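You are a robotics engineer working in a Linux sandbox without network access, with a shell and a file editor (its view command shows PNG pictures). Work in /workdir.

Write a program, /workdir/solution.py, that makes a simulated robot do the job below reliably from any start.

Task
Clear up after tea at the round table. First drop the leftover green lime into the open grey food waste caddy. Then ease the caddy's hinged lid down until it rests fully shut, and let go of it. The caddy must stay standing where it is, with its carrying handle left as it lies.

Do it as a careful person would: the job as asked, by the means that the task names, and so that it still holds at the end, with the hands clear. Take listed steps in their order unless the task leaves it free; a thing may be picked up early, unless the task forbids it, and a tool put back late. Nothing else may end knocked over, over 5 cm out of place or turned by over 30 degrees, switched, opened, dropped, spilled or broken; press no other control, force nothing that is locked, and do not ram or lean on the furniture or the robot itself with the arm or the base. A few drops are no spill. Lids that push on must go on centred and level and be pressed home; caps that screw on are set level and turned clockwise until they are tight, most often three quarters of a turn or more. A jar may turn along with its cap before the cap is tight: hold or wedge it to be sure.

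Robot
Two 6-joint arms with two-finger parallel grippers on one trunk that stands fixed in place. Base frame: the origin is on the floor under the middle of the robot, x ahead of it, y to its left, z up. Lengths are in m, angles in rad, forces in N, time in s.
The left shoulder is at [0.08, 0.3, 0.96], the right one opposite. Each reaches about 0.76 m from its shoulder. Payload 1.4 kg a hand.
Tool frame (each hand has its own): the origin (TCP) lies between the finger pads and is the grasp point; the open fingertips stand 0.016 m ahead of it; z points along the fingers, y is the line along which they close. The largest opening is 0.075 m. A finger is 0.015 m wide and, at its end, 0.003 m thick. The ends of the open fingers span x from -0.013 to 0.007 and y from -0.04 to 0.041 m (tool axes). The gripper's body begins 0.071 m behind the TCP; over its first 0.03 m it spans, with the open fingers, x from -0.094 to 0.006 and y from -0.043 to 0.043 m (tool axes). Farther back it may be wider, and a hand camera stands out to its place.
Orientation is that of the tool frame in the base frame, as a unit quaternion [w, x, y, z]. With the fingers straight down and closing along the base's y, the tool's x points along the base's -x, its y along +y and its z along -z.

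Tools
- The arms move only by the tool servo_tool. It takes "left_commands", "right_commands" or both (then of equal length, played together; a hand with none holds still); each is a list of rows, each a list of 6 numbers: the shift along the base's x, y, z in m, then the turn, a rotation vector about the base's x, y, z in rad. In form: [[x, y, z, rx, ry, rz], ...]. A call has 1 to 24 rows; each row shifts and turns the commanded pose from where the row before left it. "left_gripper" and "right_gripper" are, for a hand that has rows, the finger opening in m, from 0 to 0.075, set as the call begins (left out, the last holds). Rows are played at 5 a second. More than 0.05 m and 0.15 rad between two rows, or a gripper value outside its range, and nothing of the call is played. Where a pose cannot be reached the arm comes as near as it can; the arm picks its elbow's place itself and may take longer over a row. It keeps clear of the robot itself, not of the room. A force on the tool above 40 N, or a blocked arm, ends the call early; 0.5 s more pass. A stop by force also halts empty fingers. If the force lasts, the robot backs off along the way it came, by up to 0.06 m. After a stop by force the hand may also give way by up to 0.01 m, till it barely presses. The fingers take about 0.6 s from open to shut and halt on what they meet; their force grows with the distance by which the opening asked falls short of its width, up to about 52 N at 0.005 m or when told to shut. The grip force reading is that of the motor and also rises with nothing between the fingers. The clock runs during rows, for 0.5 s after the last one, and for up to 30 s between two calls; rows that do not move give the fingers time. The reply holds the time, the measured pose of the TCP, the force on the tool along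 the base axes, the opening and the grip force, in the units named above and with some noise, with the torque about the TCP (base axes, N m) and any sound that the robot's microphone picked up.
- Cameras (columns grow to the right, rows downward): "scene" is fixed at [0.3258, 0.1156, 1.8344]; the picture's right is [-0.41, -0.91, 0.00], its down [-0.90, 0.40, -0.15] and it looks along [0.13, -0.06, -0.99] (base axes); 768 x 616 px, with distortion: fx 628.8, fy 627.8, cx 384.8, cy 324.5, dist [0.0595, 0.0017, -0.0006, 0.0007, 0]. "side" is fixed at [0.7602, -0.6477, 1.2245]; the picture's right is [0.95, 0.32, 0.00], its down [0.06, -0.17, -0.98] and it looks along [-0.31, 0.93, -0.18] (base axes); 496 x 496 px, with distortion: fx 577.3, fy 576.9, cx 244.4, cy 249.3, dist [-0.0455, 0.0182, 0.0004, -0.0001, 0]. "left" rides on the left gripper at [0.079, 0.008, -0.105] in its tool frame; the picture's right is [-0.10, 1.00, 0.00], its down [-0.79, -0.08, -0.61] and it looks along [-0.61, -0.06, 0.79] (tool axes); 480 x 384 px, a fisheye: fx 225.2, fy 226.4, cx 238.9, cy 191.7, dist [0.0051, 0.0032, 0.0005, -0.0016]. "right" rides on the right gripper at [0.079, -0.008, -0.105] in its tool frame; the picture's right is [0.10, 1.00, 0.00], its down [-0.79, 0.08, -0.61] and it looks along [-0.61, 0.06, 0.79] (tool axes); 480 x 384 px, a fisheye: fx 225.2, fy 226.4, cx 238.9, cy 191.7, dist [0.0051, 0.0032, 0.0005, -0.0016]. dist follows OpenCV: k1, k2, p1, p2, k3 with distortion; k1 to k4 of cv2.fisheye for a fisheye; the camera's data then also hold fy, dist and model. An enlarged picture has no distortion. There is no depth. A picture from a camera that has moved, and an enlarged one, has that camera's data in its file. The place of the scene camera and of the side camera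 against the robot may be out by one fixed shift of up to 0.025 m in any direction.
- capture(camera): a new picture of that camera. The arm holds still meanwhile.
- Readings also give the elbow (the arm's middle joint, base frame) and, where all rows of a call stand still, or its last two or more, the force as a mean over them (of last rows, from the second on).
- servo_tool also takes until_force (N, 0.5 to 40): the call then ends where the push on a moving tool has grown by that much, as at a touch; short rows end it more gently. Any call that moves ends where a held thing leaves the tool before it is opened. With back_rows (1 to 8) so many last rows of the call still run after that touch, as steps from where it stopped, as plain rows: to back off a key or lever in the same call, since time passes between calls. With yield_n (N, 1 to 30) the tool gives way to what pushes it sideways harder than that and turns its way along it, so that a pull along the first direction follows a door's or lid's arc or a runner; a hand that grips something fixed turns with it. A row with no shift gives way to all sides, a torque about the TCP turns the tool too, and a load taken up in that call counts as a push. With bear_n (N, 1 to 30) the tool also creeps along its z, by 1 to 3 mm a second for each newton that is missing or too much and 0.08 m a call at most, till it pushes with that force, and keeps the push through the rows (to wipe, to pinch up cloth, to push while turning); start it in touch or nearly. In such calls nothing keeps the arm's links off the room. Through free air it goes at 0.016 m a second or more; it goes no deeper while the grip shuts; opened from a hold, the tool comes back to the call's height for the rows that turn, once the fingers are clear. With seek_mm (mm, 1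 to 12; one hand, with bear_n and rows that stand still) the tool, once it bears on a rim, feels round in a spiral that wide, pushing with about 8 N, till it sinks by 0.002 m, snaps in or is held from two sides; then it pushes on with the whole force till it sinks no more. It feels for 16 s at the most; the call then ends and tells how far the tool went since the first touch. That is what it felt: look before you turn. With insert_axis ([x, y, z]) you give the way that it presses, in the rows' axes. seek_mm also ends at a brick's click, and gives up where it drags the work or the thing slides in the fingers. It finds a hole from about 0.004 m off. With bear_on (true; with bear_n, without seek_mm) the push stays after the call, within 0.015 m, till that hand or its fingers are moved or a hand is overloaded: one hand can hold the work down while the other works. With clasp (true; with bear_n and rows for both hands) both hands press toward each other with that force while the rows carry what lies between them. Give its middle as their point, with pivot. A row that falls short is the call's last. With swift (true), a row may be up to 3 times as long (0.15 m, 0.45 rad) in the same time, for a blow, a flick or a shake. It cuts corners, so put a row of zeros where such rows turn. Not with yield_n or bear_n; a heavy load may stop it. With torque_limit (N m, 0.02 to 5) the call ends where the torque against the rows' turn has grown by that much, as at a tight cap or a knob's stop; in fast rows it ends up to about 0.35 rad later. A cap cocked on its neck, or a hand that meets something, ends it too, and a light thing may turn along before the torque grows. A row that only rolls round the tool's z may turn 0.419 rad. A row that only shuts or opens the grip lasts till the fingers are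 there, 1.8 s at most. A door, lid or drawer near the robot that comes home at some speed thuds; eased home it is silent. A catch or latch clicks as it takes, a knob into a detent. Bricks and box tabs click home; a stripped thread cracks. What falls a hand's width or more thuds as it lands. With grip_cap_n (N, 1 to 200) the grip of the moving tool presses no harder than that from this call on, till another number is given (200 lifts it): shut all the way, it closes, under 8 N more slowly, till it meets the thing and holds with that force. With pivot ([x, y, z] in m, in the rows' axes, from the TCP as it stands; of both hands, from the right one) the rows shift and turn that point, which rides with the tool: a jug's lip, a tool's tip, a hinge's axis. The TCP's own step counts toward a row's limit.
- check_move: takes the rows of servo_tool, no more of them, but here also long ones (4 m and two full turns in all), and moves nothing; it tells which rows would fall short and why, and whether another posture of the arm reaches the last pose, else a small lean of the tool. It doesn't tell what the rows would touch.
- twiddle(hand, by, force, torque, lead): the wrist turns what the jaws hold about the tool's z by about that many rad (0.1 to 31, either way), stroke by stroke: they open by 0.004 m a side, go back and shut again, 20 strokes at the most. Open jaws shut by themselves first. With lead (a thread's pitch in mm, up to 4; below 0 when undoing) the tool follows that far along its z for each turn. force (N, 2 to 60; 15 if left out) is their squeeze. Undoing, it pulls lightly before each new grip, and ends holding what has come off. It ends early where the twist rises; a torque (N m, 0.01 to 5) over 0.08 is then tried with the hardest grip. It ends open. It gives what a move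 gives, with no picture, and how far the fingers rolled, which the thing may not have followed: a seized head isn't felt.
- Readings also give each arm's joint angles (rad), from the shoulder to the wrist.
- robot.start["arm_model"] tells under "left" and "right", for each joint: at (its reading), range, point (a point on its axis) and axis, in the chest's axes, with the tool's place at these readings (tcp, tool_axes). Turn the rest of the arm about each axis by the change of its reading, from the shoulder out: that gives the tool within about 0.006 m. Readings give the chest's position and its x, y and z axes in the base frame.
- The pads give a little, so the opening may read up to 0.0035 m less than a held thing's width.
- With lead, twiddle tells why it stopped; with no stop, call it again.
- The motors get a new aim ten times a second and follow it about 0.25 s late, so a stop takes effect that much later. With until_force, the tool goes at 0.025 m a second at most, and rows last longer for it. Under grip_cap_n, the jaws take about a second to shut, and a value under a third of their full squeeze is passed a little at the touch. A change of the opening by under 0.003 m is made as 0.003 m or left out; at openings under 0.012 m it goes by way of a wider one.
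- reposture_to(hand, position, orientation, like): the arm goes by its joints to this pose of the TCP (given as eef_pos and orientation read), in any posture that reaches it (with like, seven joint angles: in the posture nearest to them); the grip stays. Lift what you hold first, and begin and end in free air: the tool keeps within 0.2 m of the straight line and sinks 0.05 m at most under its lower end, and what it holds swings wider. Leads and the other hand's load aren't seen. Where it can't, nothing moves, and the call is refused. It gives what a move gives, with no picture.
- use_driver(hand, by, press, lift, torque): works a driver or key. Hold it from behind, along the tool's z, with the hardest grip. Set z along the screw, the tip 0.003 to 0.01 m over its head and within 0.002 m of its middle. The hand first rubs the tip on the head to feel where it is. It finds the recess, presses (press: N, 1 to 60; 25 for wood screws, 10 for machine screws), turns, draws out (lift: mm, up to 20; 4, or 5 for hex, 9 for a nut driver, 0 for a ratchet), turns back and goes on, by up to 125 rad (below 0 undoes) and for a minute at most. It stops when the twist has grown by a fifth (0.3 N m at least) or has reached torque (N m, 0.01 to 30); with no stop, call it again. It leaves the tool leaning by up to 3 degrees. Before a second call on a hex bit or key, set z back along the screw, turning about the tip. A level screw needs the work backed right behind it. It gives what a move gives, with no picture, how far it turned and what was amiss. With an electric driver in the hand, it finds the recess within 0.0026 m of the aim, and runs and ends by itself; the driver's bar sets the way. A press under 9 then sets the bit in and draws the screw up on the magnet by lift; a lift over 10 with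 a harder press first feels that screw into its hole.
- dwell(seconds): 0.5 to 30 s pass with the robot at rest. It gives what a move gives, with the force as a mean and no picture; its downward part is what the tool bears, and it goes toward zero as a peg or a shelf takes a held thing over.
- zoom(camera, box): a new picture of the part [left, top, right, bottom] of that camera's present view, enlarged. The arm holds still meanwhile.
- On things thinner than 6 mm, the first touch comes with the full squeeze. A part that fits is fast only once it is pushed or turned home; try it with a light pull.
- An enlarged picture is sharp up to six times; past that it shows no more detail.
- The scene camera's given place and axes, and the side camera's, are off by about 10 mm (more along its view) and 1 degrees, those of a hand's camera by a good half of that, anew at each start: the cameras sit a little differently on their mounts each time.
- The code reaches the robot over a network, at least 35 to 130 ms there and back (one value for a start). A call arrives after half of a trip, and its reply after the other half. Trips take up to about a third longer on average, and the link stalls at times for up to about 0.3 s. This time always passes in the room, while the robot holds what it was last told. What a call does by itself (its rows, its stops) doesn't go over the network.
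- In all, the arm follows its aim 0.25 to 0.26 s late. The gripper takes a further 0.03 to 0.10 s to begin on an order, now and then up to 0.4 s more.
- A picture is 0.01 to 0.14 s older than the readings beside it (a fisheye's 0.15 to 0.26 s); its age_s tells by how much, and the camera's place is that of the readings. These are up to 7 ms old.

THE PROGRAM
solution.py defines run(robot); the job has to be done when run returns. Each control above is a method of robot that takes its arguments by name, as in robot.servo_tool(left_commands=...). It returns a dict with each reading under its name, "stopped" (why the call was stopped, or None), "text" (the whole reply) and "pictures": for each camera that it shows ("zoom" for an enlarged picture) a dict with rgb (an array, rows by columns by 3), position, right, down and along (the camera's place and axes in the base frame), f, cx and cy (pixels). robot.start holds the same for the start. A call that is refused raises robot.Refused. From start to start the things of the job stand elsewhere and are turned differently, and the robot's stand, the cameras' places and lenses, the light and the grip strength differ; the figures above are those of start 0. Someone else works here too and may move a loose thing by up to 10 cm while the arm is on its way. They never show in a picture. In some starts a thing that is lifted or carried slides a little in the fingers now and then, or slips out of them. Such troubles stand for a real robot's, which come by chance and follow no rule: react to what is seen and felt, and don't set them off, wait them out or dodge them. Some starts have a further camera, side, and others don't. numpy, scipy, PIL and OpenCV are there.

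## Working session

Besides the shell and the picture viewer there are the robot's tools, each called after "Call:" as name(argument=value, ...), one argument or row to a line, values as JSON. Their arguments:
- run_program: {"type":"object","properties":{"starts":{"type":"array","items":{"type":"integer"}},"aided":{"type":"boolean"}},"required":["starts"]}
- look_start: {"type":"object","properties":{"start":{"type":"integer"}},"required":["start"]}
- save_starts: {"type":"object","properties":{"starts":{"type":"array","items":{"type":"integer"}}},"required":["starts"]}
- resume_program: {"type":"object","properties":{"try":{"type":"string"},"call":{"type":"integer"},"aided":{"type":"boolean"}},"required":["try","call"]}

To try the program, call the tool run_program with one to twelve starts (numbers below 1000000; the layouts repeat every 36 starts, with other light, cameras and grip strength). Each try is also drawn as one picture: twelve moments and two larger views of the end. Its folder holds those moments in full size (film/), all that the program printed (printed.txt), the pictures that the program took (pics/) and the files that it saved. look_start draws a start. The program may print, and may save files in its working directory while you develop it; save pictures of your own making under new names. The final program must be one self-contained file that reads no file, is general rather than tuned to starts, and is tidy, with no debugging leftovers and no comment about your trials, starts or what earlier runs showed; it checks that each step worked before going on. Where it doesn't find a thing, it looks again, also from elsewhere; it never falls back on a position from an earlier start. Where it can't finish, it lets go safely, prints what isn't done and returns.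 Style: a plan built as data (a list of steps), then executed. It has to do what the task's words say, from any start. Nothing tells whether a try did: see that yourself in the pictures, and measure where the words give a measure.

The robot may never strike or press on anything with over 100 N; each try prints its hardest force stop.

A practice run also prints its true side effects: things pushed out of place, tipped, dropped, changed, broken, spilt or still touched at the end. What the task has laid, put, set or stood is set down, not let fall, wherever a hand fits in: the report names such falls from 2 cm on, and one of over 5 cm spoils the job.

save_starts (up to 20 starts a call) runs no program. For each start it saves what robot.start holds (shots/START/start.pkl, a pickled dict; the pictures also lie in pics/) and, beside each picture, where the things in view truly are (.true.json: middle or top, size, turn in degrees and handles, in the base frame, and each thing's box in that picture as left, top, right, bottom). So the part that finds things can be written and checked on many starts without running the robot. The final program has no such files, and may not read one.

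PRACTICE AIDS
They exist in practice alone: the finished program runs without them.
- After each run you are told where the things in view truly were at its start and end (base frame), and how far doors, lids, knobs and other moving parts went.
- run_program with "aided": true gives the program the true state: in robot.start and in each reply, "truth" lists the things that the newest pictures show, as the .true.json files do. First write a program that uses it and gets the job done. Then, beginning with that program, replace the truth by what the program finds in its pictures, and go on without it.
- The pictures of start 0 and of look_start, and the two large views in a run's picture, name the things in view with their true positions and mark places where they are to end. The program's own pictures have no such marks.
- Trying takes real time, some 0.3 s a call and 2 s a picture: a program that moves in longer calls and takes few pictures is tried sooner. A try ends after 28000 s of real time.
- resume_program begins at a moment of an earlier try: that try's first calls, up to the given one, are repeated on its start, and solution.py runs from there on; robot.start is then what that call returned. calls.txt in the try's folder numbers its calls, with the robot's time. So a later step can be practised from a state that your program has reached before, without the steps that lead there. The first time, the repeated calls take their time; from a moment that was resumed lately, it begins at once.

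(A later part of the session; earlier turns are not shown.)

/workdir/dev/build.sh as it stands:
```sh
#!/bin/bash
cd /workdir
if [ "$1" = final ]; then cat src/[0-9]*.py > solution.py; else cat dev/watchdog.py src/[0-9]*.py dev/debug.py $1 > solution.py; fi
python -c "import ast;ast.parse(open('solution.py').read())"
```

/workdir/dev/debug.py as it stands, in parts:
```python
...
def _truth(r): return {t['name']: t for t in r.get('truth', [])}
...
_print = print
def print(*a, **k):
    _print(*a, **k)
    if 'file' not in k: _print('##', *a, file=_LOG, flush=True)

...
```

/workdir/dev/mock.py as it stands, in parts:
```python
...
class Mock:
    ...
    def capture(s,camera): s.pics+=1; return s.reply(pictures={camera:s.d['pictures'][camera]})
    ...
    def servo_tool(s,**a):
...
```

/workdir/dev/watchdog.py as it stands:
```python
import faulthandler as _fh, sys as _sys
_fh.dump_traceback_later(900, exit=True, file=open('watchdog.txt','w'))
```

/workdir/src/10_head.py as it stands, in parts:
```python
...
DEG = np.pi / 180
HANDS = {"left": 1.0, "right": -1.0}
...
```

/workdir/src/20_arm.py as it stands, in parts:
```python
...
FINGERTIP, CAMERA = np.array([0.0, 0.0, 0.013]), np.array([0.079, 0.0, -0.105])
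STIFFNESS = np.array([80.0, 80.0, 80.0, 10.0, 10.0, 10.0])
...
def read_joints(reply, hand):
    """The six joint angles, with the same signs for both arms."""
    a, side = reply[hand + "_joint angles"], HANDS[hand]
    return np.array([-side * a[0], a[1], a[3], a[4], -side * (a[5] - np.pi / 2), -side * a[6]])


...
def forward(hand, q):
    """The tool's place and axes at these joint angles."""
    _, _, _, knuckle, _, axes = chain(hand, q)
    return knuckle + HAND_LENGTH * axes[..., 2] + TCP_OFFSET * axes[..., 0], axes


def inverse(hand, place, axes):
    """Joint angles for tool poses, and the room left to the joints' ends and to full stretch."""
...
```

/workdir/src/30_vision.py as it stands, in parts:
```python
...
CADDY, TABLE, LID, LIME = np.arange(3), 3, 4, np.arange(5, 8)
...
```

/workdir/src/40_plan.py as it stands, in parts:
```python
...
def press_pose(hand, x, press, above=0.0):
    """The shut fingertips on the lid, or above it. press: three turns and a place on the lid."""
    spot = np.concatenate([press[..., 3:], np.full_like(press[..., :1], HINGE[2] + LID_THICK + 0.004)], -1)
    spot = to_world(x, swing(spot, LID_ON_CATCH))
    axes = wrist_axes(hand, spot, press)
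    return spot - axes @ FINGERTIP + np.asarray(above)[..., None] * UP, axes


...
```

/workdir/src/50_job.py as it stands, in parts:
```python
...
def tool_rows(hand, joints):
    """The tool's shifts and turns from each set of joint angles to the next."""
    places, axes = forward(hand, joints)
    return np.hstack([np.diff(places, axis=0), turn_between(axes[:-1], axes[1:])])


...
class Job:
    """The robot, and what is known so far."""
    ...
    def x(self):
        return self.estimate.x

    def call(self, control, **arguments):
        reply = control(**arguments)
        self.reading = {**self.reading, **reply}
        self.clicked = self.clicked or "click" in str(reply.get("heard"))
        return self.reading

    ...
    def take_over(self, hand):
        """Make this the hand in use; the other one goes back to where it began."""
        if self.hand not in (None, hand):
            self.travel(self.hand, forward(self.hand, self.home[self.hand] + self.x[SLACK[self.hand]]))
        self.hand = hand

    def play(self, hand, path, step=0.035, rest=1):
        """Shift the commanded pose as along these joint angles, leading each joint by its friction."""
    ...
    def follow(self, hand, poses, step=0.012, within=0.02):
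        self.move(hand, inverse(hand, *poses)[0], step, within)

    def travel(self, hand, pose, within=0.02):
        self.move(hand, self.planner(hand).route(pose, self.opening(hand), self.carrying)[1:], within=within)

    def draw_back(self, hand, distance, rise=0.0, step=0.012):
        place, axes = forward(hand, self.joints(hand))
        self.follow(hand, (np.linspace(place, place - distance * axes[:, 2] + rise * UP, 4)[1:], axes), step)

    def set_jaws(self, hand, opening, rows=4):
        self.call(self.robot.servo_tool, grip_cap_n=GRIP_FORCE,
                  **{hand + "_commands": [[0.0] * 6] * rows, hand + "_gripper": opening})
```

Call:
run_program(
  starts=[5,6,7,10,11,15],
  aided=true,
)

```text
start 5: the program ran to its end; ended at 107 s after 63 calls; force stops 0; side effects: none; picture: runs/015_start5/film.png
truly, at the start (base frame, m): lime middle [0.437, 0.243, 0.744], turned 144.0 degrees; food waste caddy middle [0.626, 0.037, 0.819], turned -52.0 degrees; food waste caddy lid middle [0.729, 0.117, 1.004], turned to 108.0 degrees (shut 0.0, open 108.0); food waste caddy handle middle [0.7, 0.095, 0.878], turned to -94.0 degrees (shut -94.0, open 94.0); cornflower teacup middle [0.77, -0.094, 0.754], turned -59.0 degrees; marigold teacup middle [0.829, 0.275, 0.754], turned -43.0 degrees
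truly, at the end (base frame, m): lime middle [0.635, 0.015, 0.748], turned 104.0 degrees; food waste caddy middle [0.626, 0.037, 0.819], turned -52.0 degrees; food waste caddy lid middle [0.625, 0.037, 0.92], turned to -0.0 degrees (shut 0.0, open 108.0); food waste caddy handle middle [0.7, 0.095, 0.878], turned to -94.0 degrees (shut -94.0, open 94.0); cornflower teacup middle [0.77, -0.094, 0.754], turned -59.0 degrees; marigold teacup middle [0.829, 0.275, 0.754], turned -43.0 degrees
truly, parts that move: food waste caddy lid turns from 0 (shut) to 108 (open) degrees: 108 at the start, -0 to 108 on the way, -0 at the end; food waste caddy handle turns from -94 (shut) to 94 (open) degrees: -94 at the start, -94 to -94 on the way, -94 at the end
The lime is in the caddy, and the lid is shut.

start 6: the program ran to its end; ended at 115 s after 65 calls; force stops 0; side effects: none; picture: runs/015_start6/film.png
truly, at the start (base frame, m): lime middle [0.358, 0.112, 0.744], turned -47.0 degrees; food waste caddy middle [0.437, -0.038, 0.819], turned -40.0 degrees; food waste caddy lid middle [0.522, 0.061, 1.004], turned to 108.0 degrees (shut 0.0, open 108.0); food waste caddy handle middle [0.498, 0.033, 0.878], turned to -94.0 degrees (shut -94.0, open 94.0); cornflower teacup middle [0.641, -0.121, 0.754], turned -59.0 degrees
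truly, at the end (base frame, m): lime middle [0.391, -0.01, 0.749], turned -133.0 degrees; food waste caddy middle [0.438, -0.038, 0.819], turned -41.0 degrees; food waste caddy lid middle [0.437, -0.039, 0.92], turned to -0.0 degrees (shut 0.0, open 108.0); food waste caddy handle middle [0.499, 0.033, 0.878], turned to -94.0 degrees (shut -94.0, open 94.0); cornflower teacup middle [0.641, -0.121, 0.754], turned -59.0 degrees
truly, parts that move: food waste caddy lid turns from 0 (shut) to 108 (open) degrees: 108 at the start, -0 to 108 on the way, -0 at the end; food waste caddy handle turns from -94 (shut) to 94 (open) degrees: -94 at the start, -94 to -94 on the way, -94 at the end
The lime is in the caddy, and the lid is shut.

start 7: the program ran to its end; ended at 109 s after 64 calls; force stops 0; side effects: none; picture: runs/015_start7/film.png
truly, at the start (base frame, m): lime middle [0.474, 0.099, 0.744], turned 133.0 degrees; food waste caddy middle [0.534, -0.067, 0.819], turned -45.0 degrees; food waste caddy lid middle [0.626, 0.025, 1.004], turned to 108.0 degrees (shut 0.0, open 108.0); cornflower teacup middle [0.71, -0.19, 0.754], turned -59.0 degrees; food waste caddy handle middle [0.6, -0.001, 0.878], turned to -94.0 degrees (shut -94.0, open 94.0)
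truly, at the end (base frame, m): lime middle [0.521, -0.002, 0.749], turned -39.0 degrees; food waste caddy middle [0.533, -0.067, 0.819], turned -45.0 degrees; food waste caddy lid middle [0.533, -0.068, 0.92], turned to -0.0 degrees (shut 0.0, open 108.0); cornflower teacup middle [0.71, -0.19, 0.754], turned -59.0 degrees; food waste caddy handle middle [0.6, -0.001, 0.878], turned to -94.0 degrees (shut -94.0, open 94.0)
truly, parts that move: food waste caddy lid turns from 0 (shut) to 108 (open) degrees: 108 at the start, -0 to 108 on the way, -0 at the end; food waste caddy handle turns from -94 (shut) to 94 (open) degrees: -94 at the start, -94 to -94 on the way, -94 at the end
The lime is in the caddy, and the lid is shut.

start 10: the program ran to its end; ended at 139 s after 82 calls; force stops 0; side effects: none; picture: runs/015_start10/film.png
truly, at the start (base frame, m): lime middle [0.486, 0.133, 0.744], turned -31.0 degrees; food waste caddy middle [0.676, 0.027, 0.819], turned 27.0 degrees; food waste caddy lid middle [0.618, 0.143, 1.004], turned to 108.0 degrees (shut 0.0, open 108.0); food waste caddy handle middle [0.634, 0.111, 0.878], turned to -94.0 degrees (shut -94.0, open 94.0); cornflower teacup middle [0.754, -0.181, 0.754], turned -59.0 degrees
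truly, at the end (base frame, m): lime middle [0.65, -0.043, 0.749], turned 54.0 degrees; food waste caddy middle [0.675, 0.023, 0.819], turned 25.0 degrees; food waste caddy lid middle [0.675, 0.022, 0.92], turned to -0.0 degrees (shut 0.0, open 108.0); food waste caddy handle middle [0.635, 0.108, 0.878], turned to -94.0 degrees (shut -94.0, open 94.0); cornflower teacup middle [0.754, -0.181, 0.754], turned -59.0 degrees
truly, parts that move: food waste caddy lid turns from 0 (shut) to 108 (open) degrees: 108 at the start, -0 to 108 on the way, -0 at the end; food waste caddy handle turns from -94 (shut) to 94 (open) degrees: -94 at the start, -94 to -94 on the way, -94 at the end
Could not press the lid home: the right arm was stopped: stopped in row 3 (right hand): the arm was blocked (hand on something outside); the commanded pose is now the measured one.
Could not press the lid home: the right arm was stopped: stopped in row 3 (right hand): the arm was blocked (hand on something outside); the commanded pose is now the measured one.
The lime is in the caddy, and the lid is shut.

start 11: the program ran to its end; ended at 102 s after 66 calls; force stops 0; side effects: none; picture: runs/015_start11/film.png
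truly, at the start (base frame, m): lime middle [0.638, 0.26, 0.744], turned -60.0 degrees; food waste caddy middle [0.658, 0.027, 0.819], turned 24.0 degrees; food waste caddy lid middle [0.604, 0.146, 1.004], turned to 108.0 degrees (shut 0.0, open 108.0); food waste caddy handle middle [0.619, 0.112, 0.878], turned to -94.0 degrees (shut -94.0, open 94.0)
truly, at the end (base frame, m): lime middle [0.696, 0.008, 0.749], turned 15.0 degrees; food waste caddy middle [0.66, 0.028, 0.819], turned 25.0 degrees; food waste caddy lid middle [0.66, 0.027, 0.92], turned to -0.0 degrees (shut 0.0, open 108.0); food waste caddy handle middle [0.621, 0.113, 0.878], turned to -94.0 degrees (shut -94.0, open 94.0)
truly, parts that move: food waste caddy lid turns from 0 (shut) to 108 (open) degrees: 108 at the start, -0 to 108 on the way, -0 at the end; food waste caddy handle turns from -94 (shut) to 94 (open) degrees: -94 at the start, -94 to -94 on the way, -94 at the end
The lime is in the caddy, and the lid is shut.

start 15: the program ran to its end; ended at 120 s after 66 calls; force stops 0; side effects: none; picture: runs/015_start15/film.png
truly, at the start (base frame, m): lime middle [0.324, 0.122, 0.744], turned -42.0 degrees; food waste caddy middle [0.425, -0.045, 0.819], turned -37.0 degrees; food waste caddy lid middle [0.503, 0.06, 1.004], turned to 108.0 degrees (shut 0.0, open 108.0); food waste caddy handle middle [0.481, 0.031, 0.878], turned to -94.0 degrees (shut -94.0, open 94.0); cornflower teacup middle [0.644, -0.124, 0.754], turned -59.0 degrees
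truly, at the end (base frame, m): lime middle [0.474, -0.046, 0.748], turned -135.0 degrees; food waste caddy middle [0.425, -0.045, 0.819], turned -37.0 degrees; food waste caddy lid middle [0.425, -0.045, 0.92], turned to -0.0 degrees (shut 0.0, open 108.0); food waste caddy handle middle [0.481, 0.031, 0.878], turned to -94.0 degrees (shut -94.0, open 94.0); cornflower teacup middle [0.644, -0.124, 0.754], turned -59.0 degrees
truly, parts that move: food waste caddy lid turns from 0 (shut) to 108 (open) degrees: 108 at the start, -0 to 108 on the way, -0 at the end; food waste caddy handle turns from -94 (shut) to 94 (open) degrees: -94 at the start, -94 to -94 on the way, -94 at the end
The lime is in the caddy, and the lid is shut.
```

```bash
cd /workdir && cat > dev/summ.py <<'EOF'
import sys,re,glob
for d in sorted(glob.glob('/workdir/runs/%s_start*'%sys.argv[1]),key=lambda s:int(s.split('start')[-1])):
    L=open(d+'/log.txt').read().split('\n'); out=[]; step=''; lids=[]; fits={}; cad=None; n=0; fz=0
    for l in L:
        if l.startswith('## step'): step=l.split()[-1][:5]; continue
        if l.startswith('##'):
            if 'is shut' not in l: out.append('<'+l[3:70]+'>')
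            continue
        m=re.match(r'\s+fit (\w+) caddy (\w+) match ([\d.]+) n (\d+)',l)
        if m: fits[(n,m[1])]=m[1][0]+('' if m[2]=='True' else '!')+m[3][2:]; continue
        m=re.match(r'(\d+) t[\d.]+ (.*?) [lr] \[.*?\] op (\S+) Fz (\S+) lid (\S+) (\[.*?\])? ?(\[.*?\])?(.*)',l)
        if not m: continue
        n=int(m[1])
        if m[5]!='None' and step=='ease_' and (not lids or abs(lids[-1]-float(m[5]))>0.2): lids.append(float(m[5]))
        if step=='press': fz=max(fz,abs(float(m[4])))
        if m[6]:
            c=eval(m[6])
            if cad and max(abs(c[0]-cad[0]),abs(c[1]-cad[1]))>0.0015: out.append('%d:%s caddy moved %.0f,%.0f'%(n,step,1000*(c[0]-cad[0]),1000*(c[1]-cad[1])))
            cad=c
        if m[8].strip(): out.append('%d:%s %s'%(n,step,m[8].strip()[:40]))
    print(d.split('/')[-1][4:],'|',' '.join(fits.values()),'| lid',*lids,'| Fz',fz,'|','; '.join(out))
EOF
python dev/summ.py 015; sed -n '/step press_lid/,$p' runs/015_start10/log.txt | cut -c1-200 | head -60
```

```text
start5 | s77 l66 r71 s78 l63 s79 l74 s74 s78 l72 l75 l67 l68 l74 s69 l67 s73 | lid 85.9 55.6 26.0 10.7 3.0 2.5 | Fz 3.4 | 25:drop_ thud; 59:press click
start6 | s71 l60 r63 s71 l52 s71 l49 s74 s71 l64 l69 l55 l67 l65 s63 l80 s63 | lid 82.2 51.3 21.2 9.3 3.1 2.6 | Fz 8.3 | 26:drop_ thud; 61:press click
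start7 | s72 l69 r76 s71 l61 s72 l59 s75 s69 l63 l64 l66 l67 l63 s68 l72 s64 | lid 86.2 55.1 26.2 10.2 2.6 | Fz 4.3 | 25:drop_ thud; 60:press click
start10 | s67 l!48 r70 s68 l74 s68 l78 s72 s69 l75 l79 l55 l48 l46 s61 r64 s72 r71 s60 s69 | lid 85.9 55.0 24.1 8.1 2.9 2.6 | Fz 8.0 | 25:drop_ thud; 47:ease_ caddy moved -2,-1; 60:press stopped in row 3 (right hand): the arm w; <Could not press the lid home: the right arm was stopped: stopped in>; 76:press click stopped in row 3 (right hand): the; <Could not press the lid home: the right arm was stopped: stopped in>; 78:press caddy moved -1,-2
start11 | s73 l60 r60 s74 l79 s73 l88 s78 s74 l73 l71 l60 l63 l59 s81 l76 s87 | lid 87.5 57.4 24.7 9.5 3.4 2.6 | Fz 7.9 | 26:drop_ caddy moved 3,1; 26:drop_ thud; 62:press click
start15 | s75 l62 r64 s76 l44 s76 l47 s74 s74 l62 l61 l62 l71 l63 s65 l86 s62 | lid 86.9 59.2 24.1 10.5 5.7 2.5 | Fz 5.6 | 25:drop_ thud; 62:press click
## step press_lid
   plan left 0.41 [ 2.028 -0.155 -0.17  -0.055 -0.058]
   plan right 0.66 [ 2.349  0.097  1.532 -0.045 -0.058]
49 t83.5 rows21 d[-168.  375.  -63.] l [0.392 0.299 0.89 ] op 0.0317 Fz 0.1 lid 2.6 [0.676, 0.025, 0.819] [0.653, -0.041, 0.749]   
      err [-5.  -1.   4.5] [-0.2 -0.8  0.2  1.1 -0.3 -0.7]
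50 t87.7 rows4 d[0. 0. 0.] r [ 0.398 -0.302  0.884] op 0.0 Fz 0.4 lid 2.6 [0.676, 0.025, 0.819] [0.653, -0.041, 0.749]   
51 t91.7 rows14 d[252. 252.  90.] r [ 0.647 -0.051  0.981] op 0.0 Fz -0.5 lid 2.6 [0.676, 0.025, 0.819] [0.653, -0.041, 0.749]   
      err [-0.3  0.7  4.9] [ 0.1 -0.3 -0.3  0.2  0.   0.1]
53 t92.7 right r [ 0.647 -0.051  0.981] op 0.0 Fz 0.8 lid 2.6 [0.676, 0.025, 0.819] [0.653, -0.041, 0.749]   
   fit right caddy True match 0.64 n 88 lid 2.9 tcp in caddy [-63. -59. 258.] shift [-8.8 -4.3 -7.3] sd [1. 2. 2.]
54 t95.4 rows8 d[  4.   6. -38.] r [ 0.653 -0.046  0.946] op 0.0 Fz 1.9 lid 2.5 [0.676, 0.025, 0.819] [0.653, -0.041, 0.749]   
      err [ 1.1 -1.6  1.2] [-0.2 -0.1 -0.  -0.1 -0.  -0.1]
55 t97.0 rows5 d[-11.  -5. -28.] r [ 0.654 -0.045  0.943] op 0.0 Fz 3.4 lid 2.2 [0.676, 0.025, 0.819] [0.653, -0.041, 0.749]   
      err [ 8.8  4.  19.2] [ 0.  -0.9 -0.1 -2.8 -0.2  0.4]
56 t98.2 rows3 d[ -5.  -2. -10.] r [ 0.654 -0.045  0.943] op 0.0 Fz 2.7 lid 2.2 [0.676, 0.025, 0.819] [0.653, -0.041, 0.749]   
      err [13.3  6.1 27.9] [ 0.  -1.2 -0.5 -3.8 -0.3  0.3]
57 t99.4 rows3 d[ -5.  -2. -10.] r [ 0.654 -0.045  0.942] op 0.0 Fz 6.0 lid 2.0 [0.676, 0.025, 0.819] [0.653, -0.041, 0.749]   
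      err [17.   9.2 36.3] [ 0.1 -1.5 -0.9 -4.6 -0.4  0.5]
58 t100.6 rows3 d[ -5.  -2. -10.] r [ 0.654 -0.045  0.941] op 0.0 Fz 6.5 lid 1.9 [0.676, 0.025, 0.819] [0.653, -0.041, 0.749]   
      err [22.7 10.3 46.4] [ 0.  -2.  -1.2 -5.8 -0.5  0.7]
59 t101.8 rows3 d[-5. -2. -9.] r [ 0.654 -0.045  0.94 ] op 0.0 Fz 8.0 lid 1.7 [0.676, 0.025, 0.819] [0.653, -0.041, 0.749]   
      err [27.5 13.9 55. ] [ 0.1 -2.3 -1.5 -6.9 -0.6  0.8]
60 t103.5 rows3 d[-5. -2. -9.] r [ 0.658 -0.043  0.947] op 0.0 Fz 0.1 lid 2.6 [0.676, 0.025, 0.819] [0.653, -0.041, 0.749]  stopped in row 3 (right hand): the arm was blocked (hand on something outsid
## Could not press the lid home: the right arm was stopped: stopped in row 3 (right hand): the arm was blocked (hand on something outside); the commanded pose is now the measured one.
61 t105.3 rows4 d[0. 0. 0.] r [ 0.668 -0.038  0.973] op 0.0743 Fz 3.2 lid 2.2 [0.677, 0.025, 0.819] [0.653, -0.041, 0.749]   
62 t107.3 rows7 d[-36. -11.  47.] r [ 0.622 -0.054  0.983] op 0.0745 Fz -0.9 lid 2.6 [0.676, 0.025, 0.819] [0.652, -0.041, 0.749]   
      err [ -8.6  -4.2 -20.2] [-0.1  0.6  0.5  3.  -0.  -0.3]
63 t108.7 rows4 d[ 9.  4. 23.] r [ 0.626 -0.053  0.995] op 0.0745 Fz -1.2 lid 2.6 [0.676, 0.025, 0.819] [0.652, -0.041, 0.749]   
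      err [-3.6 -1.3 -3.5] [ 0.  -0.3  0.5  0.8  0.2 -0. ]
## step take_lid
64 t108.7 scene r [ 0.626 -0.053  0.995] op 0.0745 Fz -1.2 lid 2.6 [0.676, 0.025, 0.819] [0.652, -0.041, 0.749]   
   fit scene caddy True match 0.72 n 92 lid 3.0 
## step ease_lid
## step press_lid
   plan left 0.34 [ 2.112 -0.074 -0.145 -0.055 -0.031]
   plan right 0.70 [ 2.32   0.061  1.5   -0.05  -0.057]
65 t114.2 rows4 d[0. 0. 0.] r [ 0.627 -0.052  1.   ] op 0.0 Fz 0.3 lid 2.6 [0.676, 0.025, 0.819] [0.652, -0.041, 0.749]   
66 t115.4 rows3 d[ 20.   4. -31.] r [ 0.647 -0.046  0.985] op 0.0 Fz -2.8 lid 2.6 [0.676, 0.025, 0.819] [0.652, -0.041, 0.749]   
      err [-1.3 -0.6  0.6] [-0.1  0.1 -0.7  1.  -0.4 -0.6]
68 t116.5 right r [ 0.647 -0.046  0.985] op 0.0 Fz -2.4 lid 2.6 [0.676, 0.025, 0.819] [0.652, -0.041, 0.749]   
   fit right caddy True match 0.71 n 92 lid 2.9 tcp in caddy [-60. -53. 261.] shift [ 0.5  1.9 -0.7] sd [1.  1.8 1.6]
69 t119.1 rows8 d[  2.  -3. -43.] r [ 0.651 -0.045  0.945] op 0.0 Fz -0.4 lid 2.5 [0.676, 0.025, 0.819] [0.653, -0.041, 0.749]   
      err [2.  2.4 0.4] [ 0.2 -0.2  1.2 -2.2  0.1  0.6]
70 t120.7 rows5 d[-11.  -5. -24.] r [ 0.65  -0.046  0.943] op 0.0 Fz 3.2 lid 2.2 [0.676, 0.025, 0.819] [0.653, -0.041, 0.749]   
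      err [ 7.9  2.4 18.6] [-0.1 -0.8 -0.5 -2.  -0.3  0.3]
71 t121.9 rows3 d[ -5.  -2. -10.] r [ 0.649 -0.047  0.942] op 0.0 Fz 3.0 lid 2.2 [0.676, 0.025, 0.819] [0.653, -0.041, 0.749]   
      err [11.3  4.1 29. ] [-0.1 -1.2 -1.2 -2.3 -0.4  0.4]
72 t123.1 rows3 d[ -5.  -2. -10.] r [ 0.649 -0.047  0.941] op 0.0 Fz 4.3 lid 2.0 [0.676, 0.025, 0.819] [0.653, -0.041, 0.749]   
      err [16.1  6.3 37.6] [-0.1 -1.6 -1.4 -3.5 -0.5  0.6]
73 t124.3 rows3 d[ -5.  -2. -10.] r [ 0.648 -0.047  0.94 ] op 0.0 Fz 7.6 lid 1.8 [0.676, 0.025, 0.819] [0.653, -0.041, 0.749]   
      err [20.3  8.3 46.4] [-0.1 -2.  -1.6 -4.5 -0.7  0.8]
74 t125.5 rows3 d[ -5.  -2. -10.] r [ 0.648 -0.047  0.94 ] op 0.0 Fz 4.4 lid 1.9 [0.676, 0.025, 0.819] [0.653, -0.041, 0.749]   
      err [24.6 11.6 57.2] [ 0.  -2.4 -2.4 -4.9 -0.8  0.8]
75 t126.8 rows3 d[-6. -2. -9.] r [ 0.647 -0.047  0.937] op 0.0 Fz 5.7 lid 1.1 [0.676, 0.025, 0.819] [0.653, -0.041, 0.749]   
      err [30.  12.9 63.6] [-0.1 -2.8 -2.3 -6.3 -1.   1. ]
76 t128.5 rows3 d[-6. -3. -9.] r [ 0.651 -0.044  0.943] op 0.0 Fz 0.7 lid -0.0 [0.676, 0.025, 0.819] [0.653, -0.041, 0.749] click stopped in row 3 (right hand): the arm was blocked (hand on something 
## Could not press the lid home: the right arm was stopped: stopped in row 3 (right hand): the arm was blocked (hand on something outside); the commanded pose is now the measured one.
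77 t130.3 rows4 d[0. 0. 0.] r [ 0.661 -0.04   0.967] op 0.0748 Fz 4.0 lid -0.0 [0.676, 0.025, 0.819] [0.652, -0.042, 0.749]   
78 t132.3 rows7 d[-36. -12.  46.] r [ 0.614 -0.057  0.977] op 0.075 Fz -1.0 lid -0.0 [0.675, 0.023, 0.819] [0.65, -0.043, 0.749]   
      err [ -9.2  -3.3 -19.9] [ 0.1  0.6  0.5  3.   0.3 -0.5]
```

```bash
cd /workdir && cat > dev/e6.py <<'EOF'

def run(robot):
    def show(tag, r):
        T = _truth(r)
        _print(tag, r['clock'], r['right_eef_pos'], r['right_wrist_force'], T.get('food waste caddy lid', {}).get('now'), T.get('food waste caddy', {}).get('centre'), r.get('heard'), r['stopped'], [l[:200] for l in r['text'].split('\n') if not l.startswith(('left', 'right_', 'clock', 'chest'))][:3])
    for n in (4, 8, 14):
        try:
            show(n, robot.servo_tool(right_commands=[[0.0] * 6] * 15, bear_n=n, insert_axis=[0, 0, -1]))
        except robot.Refused as e:
            _print('refused', e)
            show(n, robot.servo_tool(right_commands=[[0.0] * 6] * 15, bear_n=n))
    show('up', robot.servo_tool(right_commands=[[0, 0, 0.01, 0, 0, 0]] * 4))
    show('up', robot.servo_tool(right_commands=[[0, 0, 0.01, 0, 0, 0]] * 4))
EOF
dev/build.sh dev/e6.py
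```

```text
(no output)
```

Call:
resume_program(
  try="015_start10",
  call=54,
  aided=true,
)

```text
start 10: the program ran to its end; ended at 110 s after 5 calls; force stops 0; side effects: none; picture: runs/016_start10/film.png
truly, at the start (base frame, m): lime middle [0.486, 0.133, 0.744], turned -31.0 degrees; food waste caddy middle [0.676, 0.027, 0.819], turned 27.0 degrees; food waste caddy lid middle [0.618, 0.143, 1.004], turned to 108.0 degrees (shut 0.0, open 108.0); food waste caddy handle middle [0.634, 0.111, 0.878], turned to -94.0 degrees (shut -94.0, open 94.0); cornflower teacup middle [0.754, -0.181, 0.754], turned -59.0 degrees
truly, at the end (base frame, m): lime middle [0.653, -0.041, 0.749], turned 55.0 degrees; food waste caddy middle [0.677, 0.025, 0.819], turned 26.0 degrees; food waste caddy lid middle [0.677, 0.024, 0.92], turned to -0.0 degrees (shut 0.0, open 108.0); food waste caddy handle middle [0.635, 0.109, 0.878], turned to -94.0 degrees (shut -94.0, open 94.0); cornflower teacup middle [0.754, -0.181, 0.754], turned -59.0 degrees; marigold teacup middle [0.864, 0.24, 0.754], turned -43.0 degrees
truly, parts that move: food waste caddy lid turns from 0 (shut) to 108 (open) degrees: 108 at the start, -0 to 108 on the way, -0 at the end; food waste caddy handle turns from -94 (shut) to 94 (open) degrees: -94 at the start, -94 to -94 on the way, -94 at the end
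4 99.0 [0.6649, -0.0408, 0.9424] [2.9, 1.1, 3.4] 2.2 [0.676, 0.025, 0.819] None None ["right joints allow a turn about the tool's z of: [0.524, -3.665]"]
8 102.6 [0.672, -0.0369, 0.9401] [2.6, 0.8, 6.6] 2.0 [0.676, 0.025, 0.819] None None ["right joints allow a turn about the tool's z of: [0.524, -3.665]"]
14 106.7 [0.6906, -0.0283, 0.9419] [0.6, -0.2, 0.8] -0.0 [0.677, 0.025, 0.819] click stopped in row 15 (right hand): the arm was blocked (hand on something outside); the commanded pose is now the measured one ["right joints allow a turn about the tool's z of: [0.524, -3.491]", 'heard: click', 'stops so far: 1']
up 108.1 [0.6867, -0.0302, 0.9597] [0.6, -0.3, -2.0] -0.0 [0.677, 0.025, 0.819] None None ["right joints allow a turn about the tool's z of: [0.524, -3.491]", 'stops so far: 1']
up 109.5 [0.6877, -0.0298, 0.9998] [0.1, -0.2, -3.0] -0.0 [0.677, 0.025, 0.819] None None ["right joints allow a turn about the tool's z of: [0.524, -1.047]", 'stops so far: 1']
```

```bash
cd /workdir && sed -n '/step press_lid/,/click/p' runs/015_start6/log.txt | cut -c1-130 | head -24; cat > dev/e7.py <<'EOF'

def run(robot):
    r = robot.start
    hand = min(HANDS, key=lambda h: r[h + '_opening']); q = read_joints(r, hand)
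    places, axes = forward(hand, q + 1e-4 * np.vstack([np.zeros(6), np.eye(6)]))
    heights = (places + axes @ FINGERTIP)[:, 2]
    give = (heights[0] - heights[1:]) / 1e-4 / STIFFNESS
    _print('give deg/N', give / DEG)
    last = 0
    for f in np.arange(3, 30, 0.5):
        rows = tool_rows(hand, np.linspace(q + last * give, q + f * give, 2 if last else 6)); last = f
        r = robot.servo_tool(**{hand + '_commands': rows.tolist() + [[0.0] * 6]}); T = _truth(r)
        e = tool_rows(hand, np.array([read_joints(r, hand), q + f * give]))[0]
        if f % 2 == 0 or np.linalg.norm(e[:3]) > 0.055 or r['stopped']:
            _print(f, 'F', r[hand + '_wrist_force'], 'e %.0f mm %.1f deg' % (np.linalg.norm(e[:3]) * 1000, np.linalg.norm(e[3:]) / DEG), ((q + f * give - read_joints(r, hand)) / DEG).round(1), T.get('food waste caddy lid', {}).get('now'), r.get('heard') or '', (r['stopped'] or '')[:60])
        if r['stopped']: break
EOF
dev/build.sh dev/e7.py
```

```text
## step press_lid
   plan left 0.76 [ 2.645  0.032  1.844 -0.002 -0.058]
   plan right 0.93 [ 2.974 -0.096  1.414  0.001 -0.058]
50 t89.3 rows4 d[0. 0. 0.] l [0.32  0.021 0.955] op 0.0 Fz -0.6 lid 2.6 [0.438, -0.038, 0.819] [0.391, -0.01, 0.749]   
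51 t92.7 rows10 d[  85. -101.   17.] l [ 0.406 -0.079  0.975] op 0.0 Fz 0.0 lid 2.6 [0.438, -0.038, 0.819] [0.391, -0.01, 0.749]  
      err [ 2.1 -0.6  1.2] [ 0.   0.2 -0.4 -0.1 -0.5  0.2]
53 t93.9 left l [ 0.406 -0.08   0.975] op 0.0 Fz -1.7 lid 2.6 [0.438, -0.038, 0.819] [0.391, -0.01, 0.749]   
   fit left caddy True match 0.80 n 36 lid 4.4 tcp in caddy [ -0. -61. 254.] shift [  6.2  -6.5 -10.7] sd [1. 2. 2.]
54 t96.6 rows8 d[ -1.  12. -34.] l [ 0.404 -0.071  0.947] op 0.0 Fz 2.0 lid 2.6 [0.438, -0.038, 0.819] [0.391, -0.01, 0.749]   
      err [ 0.3 -0.1  1.7] [ 0.  -0.1 -0.1  0.1  0.1  0.2]
55 t98.1 rows4 d[ -9.   7. -14.] l [ 0.403 -0.071  0.945] op 0.0 Fz 0.2 lid 2.2 [0.438, -0.038, 0.819] [0.391, -0.01, 0.749]   
      err [ 5.  -5.8 10.4] [ 0.1 -0.5 -0.5 -1.4 -0.   0. ]
56 t99.4 rows3 d[-3.  3. -6.] l [ 0.402 -0.071  0.944] op 0.0 Fz 3.9 lid 1.9 [0.438, -0.038, 0.819] [0.391, -0.01, 0.749]   
      err [ 7.6 -8.9 15.2] [ 0.  -0.9 -0.5 -2.4 -0.3  0.1]
57 t100.6 rows3 d[-3.  3. -6.] l [ 0.403 -0.071  0.943] op 0.0 Fz 4.2 lid 1.9 [0.438, -0.038, 0.819] [0.391, -0.01, 0.749]   
      err [ 11.1 -11.3  21.1] [ 0.1 -1.2 -0.8 -3.1 -0.5  0.2]
58 t101.9 rows3 d[-3.  3. -6.] l [ 0.402 -0.071  0.943] op 0.0 Fz 4.5 lid 1.9 [0.438, -0.038, 0.819] [0.391, -0.01, 0.749]   
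      err [ 13.8 -14.4  27. ] [ 0.  -1.5 -1.3 -3.5 -0.8  0.2]
59 t103.1 rows3 d[-3.  3. -6.] l [ 0.402 -0.071  0.942] op 0.0 Fz 6.5 lid 1.7 [0.438, -0.038, 0.819] [0.391, -0.01, 0.749]   
      err [ 16.9 -17.1  31.2] [ 0.1 -1.7 -1.5 -4.1 -0.9  0.3]
60 t104.3 rows3 d[-3.  3. -5.] l [ 0.402 -0.071  0.941] op 0.0 Fz 7.5 lid 1.0 [0.438, -0.038, 0.819] [0.391, -0.01, 0.749]   
      err [ 19.5 -20.4  35.7] [ 0.  -2.  -1.7 -4.9 -1.1  0.3]
61 t105.6 rows3 d[-3.  3. -5.] l [ 0.402 -0.071  0.937] op 0.0 Fz 8.3 lid -0.0 [0.438, -0.038, 0.819] [0.391, -0.01, 0.749] click 
```

Call:
resume_program(
  try="015_start6",
  call=54,
  aided=true,
)

```text
start 6: the program ran to its end; ended at 134 s after 34 calls; force stops 0; side effects: scraps caddy lid is still touched; picture: runs/017_start6/film.png
truly, at the start (base frame, m): lime middle [0.358, 0.112, 0.744], turned -47.0 degrees; food waste caddy middle [0.437, -0.038, 0.819], turned -40.0 degrees; food waste caddy lid middle [0.522, 0.061, 1.004], turned to 108.0 degrees (shut 0.0, open 108.0); food waste caddy handle middle [0.498, 0.033, 0.878], turned to -94.0 degrees (shut -94.0, open 94.0); cornflower teacup middle [0.641, -0.121, 0.754], turned -59.0 degrees
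truly, at the end (base frame, m): lime middle [0.391, -0.011, 0.75], turned -133.0 degrees; food waste caddy middle [0.438, -0.038, 0.819], turned -41.0 degrees; food waste caddy lid middle [0.437, -0.039, 0.92], turned to -0.0 degrees (shut 0.0, open 108.0); food waste caddy handle middle [0.499, 0.033, 0.878], turned to -94.0 degrees (shut -94.0, open 94.0); cornflower teacup middle [0.641, -0.121, 0.754], turned -59.0 degrees
truly, parts that move: food waste caddy lid turns from 0 (shut) to 108 (open) degrees: 108 at the start, -0 to 108 on the way, -0 at the end; food waste caddy handle turns from -94 (shut) to 94 (open) degrees: -94 at the start, -94 to -94 on the way, -94 at the end
give deg/N [ 0.     0.35   0.265  0.69   0.262 -0.104]
4.0 F [-0.1, -0.8, 6.2] e 26 mm 5.1 deg [-0.1  1.2  0.7  3.2  0.8 -0.4] 1.8  
6.0 F [-2.2, 1.6, 5.6] e 40 mm 7.6 deg [ 0.   1.7  1.4  4.4  1.2 -0.6] 1.4  
8.0 F [-0.9, -0.5, 7.2] e 50 mm 9.7 deg [ 0.   2.   1.7  5.9  1.7 -0.8] -0.0  
9.0 F [-0.8, -1.4, 8.9] e 56 mm 11.0 deg [ 0.   2.3  1.9  6.6  2.  -0.9] -0.0  
9.5 F [-0.2, 0.7, 8.6] e 59 mm 11.6 deg [ 0.   2.5  2.1  6.8  2.1 -1. ] -0.0  
10.0 F [-2.0, 0.1, 7.7] e 62 mm 12.1 deg [ 0.   2.7  2.2  7.   2.2 -1. ] -0.0  
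10.5 F [-2.2, 1.4, 9.3] e 65 mm 12.7 deg [ 0.   2.8  2.4  7.2  2.2 -1.2] -0.0  
11.0 F [-1.2, 0.8, 8.7] e 70 mm 13.3 deg [ 0.   2.9  2.9  7.3  2.4 -1.3] -0.0  
11.5 F [0.9, -1.4, 12.0] e 72 mm 14.0 deg [ 0.   3.2  2.6  7.9  2.5 -1.3] -0.0  
12.0 F [0.8, -1.3, 11.7] e 75 mm 14.6 deg [ 0.   3.4  2.7  8.2  2.6 -1.4] -0.0  
12.5 F [-0.8, 0.4, 12.4] e 79 mm 15.3 deg [ 0.   3.5  2.9  8.6  2.8 -1.4] -0.0  
13.0 F [-0.9, -1.0, 12.3] e 82 mm 15.8 deg [ 0.   3.7  3.2  8.7  2.9 -1.5] -0.0  
13.5 F [0.2, 0.9, 13.0] e 85 mm 16.4 deg [ 0.   3.7  3.4  8.9  3.  -1.3] -0.0  
14.0 F [-2.0, 0.6, 13.2] e 89 mm 17.1 deg [ 0.   3.9  3.5  9.3  3.2 -1.5] -0.0  
14.5 F [-1.0, -1.5, 13.9] e 92 mm 17.8 deg [-0.1  4.2  3.4  9.8  3.3 -1.5] -0.0  
15.0 F [-0.1, -0.4, 15.4] e 95 mm 18.5 deg [-0.1  4.4  3.6 10.2  3.4 -1.4] -0.0  
15.5 F [-0.4, 0.6, 14.9] e 99 mm 19.2 deg [-0.1  4.6  3.7 10.5  3.6 -1.5] -0.0  
16.0 F [-1.0, 0.8, 15.6] e 101 mm 19.7 deg [-0.1  4.7  3.8 10.8  3.7 -1.5] -0.0  
16.5 F [-1.5, 0.4, 15.5] e 105 mm 20.4 deg [-0.1  4.9  4.  11.1  3.8 -1.5] -0.0  
17.0 F [-2.0, 1.3, 14.3] e 108 mm 20.8 deg [-0.1  4.9  4.4 11.   3.9 -1.6] -0.0  
17.5 F [-0.9, 0.0, 17.9] e 111 mm 21.6 deg [ 0.   5.1  4.3 11.6  4.1 -1.7] -0.0  
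18.0 F [-0.5, -0.6, 18.0] e 114 mm 22.3 deg [-0.1  5.4  4.3 12.1  4.2 -1.7] -0.0  
18.5 F [-0.2, 1.8, 17.8] e 116 mm 22.8 deg [ 0.1  5.6  4.2 12.5  4.3 -1.8] -0.0  
19.0 F [-1.5, 1.4, 17.7] e 119 mm 23.3 deg [-0.1  5.6  4.7 12.5  4.5 -1.8] -0.0  
19.5 F [0.5, -0.3, 1.6] e 134 mm 26.6 deg [ 0.   6.   5.  15.   5.4 -1.9] -0.0  stopped in row 2 (left hand): the arm was blocked (hand on s
```

Call:
resume_program(
  try="015_start10",
  call=54,
  aided=true,
)

```text
start 10: the program ran to its end; ended at 107 s after 10 calls; force stops 0; side effects: none; picture: runs/018_start10/film.png
truly, at the start (base frame, m): lime middle [0.486, 0.133, 0.744], turned -31.0 degrees; food waste caddy middle [0.676, 0.027, 0.819], turned 27.0 degrees; food waste caddy lid middle [0.618, 0.143, 1.004], turned to 108.0 degrees (shut 0.0, open 108.0); food waste caddy handle middle [0.634, 0.111, 0.878], turned to -94.0 degrees (shut -94.0, open 94.0); cornflower teacup middle [0.754, -0.181, 0.754], turned -59.0 degrees
truly, at the end (base frame, m): food waste caddy middle [0.676, 0.025, 0.819], turned 26.0 degrees; food waste caddy lid middle [0.677, 0.024, 0.925], turned to 2.6 degrees (shut 0.0, open 108.0); food waste caddy handle middle [0.635, 0.109, 0.878], turned to -94.0 degrees (shut -94.0, open 94.0); cornflower teacup middle [0.754, -0.181, 0.754], turned -59.0 degrees; marigold teacup middle [0.864, 0.24, 0.754], turned -43.0 degrees
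truly, parts that move: food waste caddy lid turns from 0 (shut) to 108 (open) degrees: 108 at the start, 1.6 to 108 on the way, 2.6 at the end; food waste caddy handle turns from -94 (shut) to 94 (open) degrees: -94 at the start, -94 to -94 on the way, -94 at the end
give deg/N [ 0.     0.455  0.311  1.042  0.107 -0.179]
4.0 F [-4.7, -2.0, 2.5] e 42 mm 7.5 deg [-0.1  1.8  0.5  5.   0.3 -1.1] 2.1  
5.5 F [-7.1, -3.1, 5.4] e 58 mm 10.0 deg [-0.1  2.1  1.5  6.2  0.5 -1.3] 1.9  
6.0 F [3.5, 0.7, 6.4] e 64 mm 11.1 deg [-0.1  2.3  1.5  7.1  0.5 -1.4] 1.8  
6.5 F [2.4, 0.5, 7.2] e 68 mm 12.0 deg [-0.1  2.6  1.4  7.9  0.6 -1.4] 1.7  
7.0 F [2.7, 1.1, 7.7] e 74 mm 13.0 deg [-0.1  2.8  1.5  8.4  0.6 -1.7] 1.6  
7.5 F [1.2, -1.3, 1.5] e 90 mm 15.9 deg [-0.1  3.2  2.  10.3  1.  -2.2] 2.6  stopped in row 2 (right hand): the arm was blocked (hand on
```

```bash
cd /workdir && cat > dev/e8.py <<'EOF'

def run(robot):
    job = Job(robot); T = _truth(robot.capture(camera='scene')); c = T['food waste caddy']
    job.x[CADDY] = c['centre'][:2] + [c['yaw'] * DEG]; job.x[LID] = 0.0
    for hand, turns in [('right', (2.35, 0, 1.5)), ('right', (2.35, 0, 0)), ('right', (2.0, 0, 0)), ('right', (2.6, 0, 0)), ('left', (2.1, 0, 0)), ('left', (2.4, 0, 0))]:
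        press = np.array([*turns, -0.04, -0.03])
        room = inverse(hand, *press_pose(hand, job.x, press, np.array([0.04, 0])))[1]
        if room.min() < 0.03: _print(hand, turns, 'no room', room); continue
        try:
            job.take_over(hand); job.set_jaws(hand, 0.0); job.travel(hand, press_pose(hand, job.x, press, 0.04))
            job.follow(hand, press_pose(hand, job.x, press, np.array([0.03, -0.012])))
        except Failed as e:
            _print(e); continue
        q = read_joints(job.reading, hand)
        places, axes = forward(hand, q + 1e-4 * np.vstack([np.zeros(6), np.eye(6)]))
        heights = (places + axes @ FINGERTIP)[:, 2]
        give = (heights[0] - heights[1:]) / 1e-4 / STIFFNESS
        last, line = 0, ''
        for f in np.arange(3, 26, 1.0):
            rows = tool_rows(hand, np.linspace(q + last * give, q + f * give, 2 if last else 6)); last = f
            r = job.call(robot.servo_tool, **{hand + '_commands': rows.tolist() + [[0.0] * 6]})
            if r['stopped']: break
            e = tool_rows(hand, np.array([read_joints(r, hand), q + f * give]))[0]
            line = '%d F %s e %s mm %.1f deg %s cmd room %.2f' % (f, r[hand + '_wrist_force'], (e[:3] * 1000).round(), np.linalg.norm(e[3:]) / DEG, ((q + f * give - read_joints(r, hand)) / DEG).round(1), inverse(hand, *forward(hand, q + f * give))[1])
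        _print(hand, turns, q, line, (r['stopped'] or '')[:60])
        if not r['stopped']: job.play(hand, [q + f * give, q])
        try: job.draw_back(hand, 0.0, rise=0.06)
        except Failed as e: _print(e)
    job.take_over(None)
EOF
dev/build.sh dev/e8.py
```

```text
(no output)
```

Call:
resume_program(
  try="015_start10",
  call=82,
  aided=true,
)

```text
start 10: the program ran to its end; ended at 200 s after 33 calls; force stops 0; side effects: none; picture: runs/019_start10/film.png
truly, at the start (base frame, m): lime middle [0.486, 0.133, 0.744], turned -31.0 degrees; food waste caddy middle [0.676, 0.027, 0.819], turned 27.0 degrees; food waste caddy lid middle [0.618, 0.143, 1.004], turned to 108.0 degrees (shut 0.0, open 108.0); food waste caddy handle middle [0.634, 0.111, 0.878], turned to -94.0 degrees (shut -94.0, open 94.0); cornflower teacup middle [0.754, -0.181, 0.754], turned -59.0 degrees
truly, at the end (base frame, m): food waste caddy middle [0.675, 0.023, 0.819], turned 25.0 degrees; food waste caddy lid middle [0.675, 0.022, 0.92], turned to -0.0 degrees (shut 0.0, open 108.0); food waste caddy handle middle [0.635, 0.108, 0.878], turned to -94.0 degrees (shut -94.0, open 94.0); cornflower teacup middle [0.754, -0.181, 0.754], turned -59.0 degrees
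truly, parts that move: food waste caddy lid turns from 0 (shut) to 108 (open) degrees: 108 at the start, -0 to 108 on the way, -0 at the end; food waste caddy handle turns from -94 (shut) to 94 (open) degrees: -94 at the start, -94 to -94 on the way, -94 at the end
right (2.35, 0, 1.5) [ 0.356  0.908  0.969  0.461 -0.068  1.442] 8 F [-4.3, -1.3, 7.4] e [-34. -21. -74.] mm 13.9 deg [-0.2  3.2  2.8  7.8  1.8 -1.2] cmd room 0.38 stopped in row 2 (right hand): the arm was blocked (hand on 
right (2.35, 0, 0) no room [-0.181 -0.025]
right (2.0, 0, 0) [ 0.445  0.747  1.375 -0.152  0.002 -0.005] 7 F [-0.6, 0.0, 7.6] e [-32. -18. -73.] mm 13.6 deg [-0.1  2.7  2.3  8.6  0.5  0.1] cmd room 0.86 stopped in row 2 (right hand): the arm was blocked (hand on 
right (2.6, 0, 0) no room [-0.822 -0.662]
left (2.1, 0, 0) [-0.494  0.899  1.033  0.124 -0.002 -0.   ] 6 F [1.9, -1.2, 7.8] e [-30.  15. -65.] mm 11.8 deg [ 0.   1.9  3.   6.8  0.3 -0. ] cmd room 0.43 stopped in row 2 (left hand): the arm was blocked (hand on s
left (2.4, 0, 0) no room [-0.475 -0.322]
```

```bash
cd /workdir && python dev/summ.py 012 | grep -E "start(3|9) "; python - <<'EOF'
s=open('/workdir/dev/e8.py').read()
a=s.index("    for hand, turns in"); b=s.index("        press = np")
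s=s[:a]+"    for hand, turns, df, n in [('right', (2.35, 0, 1.5), 0.25, 1), ('right', (2.35, 0, 1.5), 2.0, 20), ('right', (2.35, 0, 1.5), 4.0, 20), ('right', (2.35, 0, 1.5), 9.0, 4)]:\n"+s[b:]
s=s.replace("np.arange(3, 26, 1.0)","np.arange(3 if n == 4 else 5, 26, df)").replace("2 if last else 6","n + 1 if last else 8").replace("_print(hand, turns, q, line","_print(hand, df, n, f, line")
open('/workdir/dev/e8.py','w').write(s)
EOF
dev/build.sh dev/e8.py
```

```text
start3 | s76 l64 r60 s75 l59 s75 l54 s74 s71 r64 r56 r66 r63 r60 s74 r88 s67 | lid 85.9 56.4 26.7 11.0 3.0 2.5 | Fz 5.9 | 22:drop_ thud; 58:press click
start9 | s70 l58 r68 s70 l!00 s76 l!00 s77 s73 l79 l85 l67 l71 l70 s70 l87 s69 | lid 87.2 56.4 25.5 10.6 3.6 2.6 | Fz 6.6 | 21:drop_ thud; 59:press click
```

Call:
resume_program(
  try="015_start10",
  call=82,
  aided=true,
)

```text
start 10: the program ran to its end; ended at 217 s after 38 calls; force stops 0; side effects: none; picture: runs/020_start10/film.png
truly, at the start (base frame, m): lime middle [0.486, 0.133, 0.744], turned -31.0 degrees; food waste caddy middle [0.676, 0.027, 0.819], turned 27.0 degrees; food waste caddy lid middle [0.618, 0.143, 1.004], turned to 108.0 degrees (shut 0.0, open 108.0); food waste caddy handle middle [0.634, 0.111, 0.878], turned to -94.0 degrees (shut -94.0, open 94.0); cornflower teacup middle [0.754, -0.181, 0.754], turned -59.0 degrees
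truly, at the end (base frame, m): food waste caddy middle [0.675, 0.023, 0.819], turned 25.0 degrees; food waste caddy lid middle [0.675, 0.022, 0.92], turned to -0.0 degrees (shut 0.0, open 108.0); food waste caddy handle middle [0.635, 0.108, 0.878], turned to -94.0 degrees (shut -94.0, open 94.0); cornflower teacup middle [0.754, -0.181, 0.754], turned -59.0 degrees
truly, parts that move: food waste caddy lid turns from 0 (shut) to 108 (open) degrees: 108 at the start, -0 to 108 on the way, -0 at the end; food waste caddy handle turns from -94 (shut) to 94 (open) degrees: -94 at the start, -94 to -94 on the way, -94 at the end
right 0.25 1 7.75 7 F [-2.6, -1.0, 6.7] e [-33. -20. -68.] mm 13.5 deg [-0.2  3.   1.8  8.5  1.8 -1.6] cmd room 0.38 stopped in row 2 (right hand): the arm was blocked (hand on 
right 2.0 20 11.0 9 F [-2.0, -0.5, 6.4] e [-32. -18. -76.] mm 13.4 deg [-0.1  4.2  1.7  7.4  1.7 -1.3] cmd room 0.42 stopped in row 21 (right hand): the arm was blocked (hand on
right 4.0 20 9.0 5 F [2.6, 1.9, 5.0] e [-18. -10. -43.] mm 8.1 deg [ 0.   2.2  0.6  5.3  1.  -0.5] cmd room 0.38 stopped in row 21 (right hand): the arm was blocked (hand on
right 9.0 4 12.0 3 F [0.8, -0.2, 2.0] e [ -9.  -5. -27.] mm 4.3 deg [ 0.   1.4  0.9  2.   0.5 -0.4] cmd room 0.39 stopped in row 5 (right hand): the arm was blocked (hand on
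```

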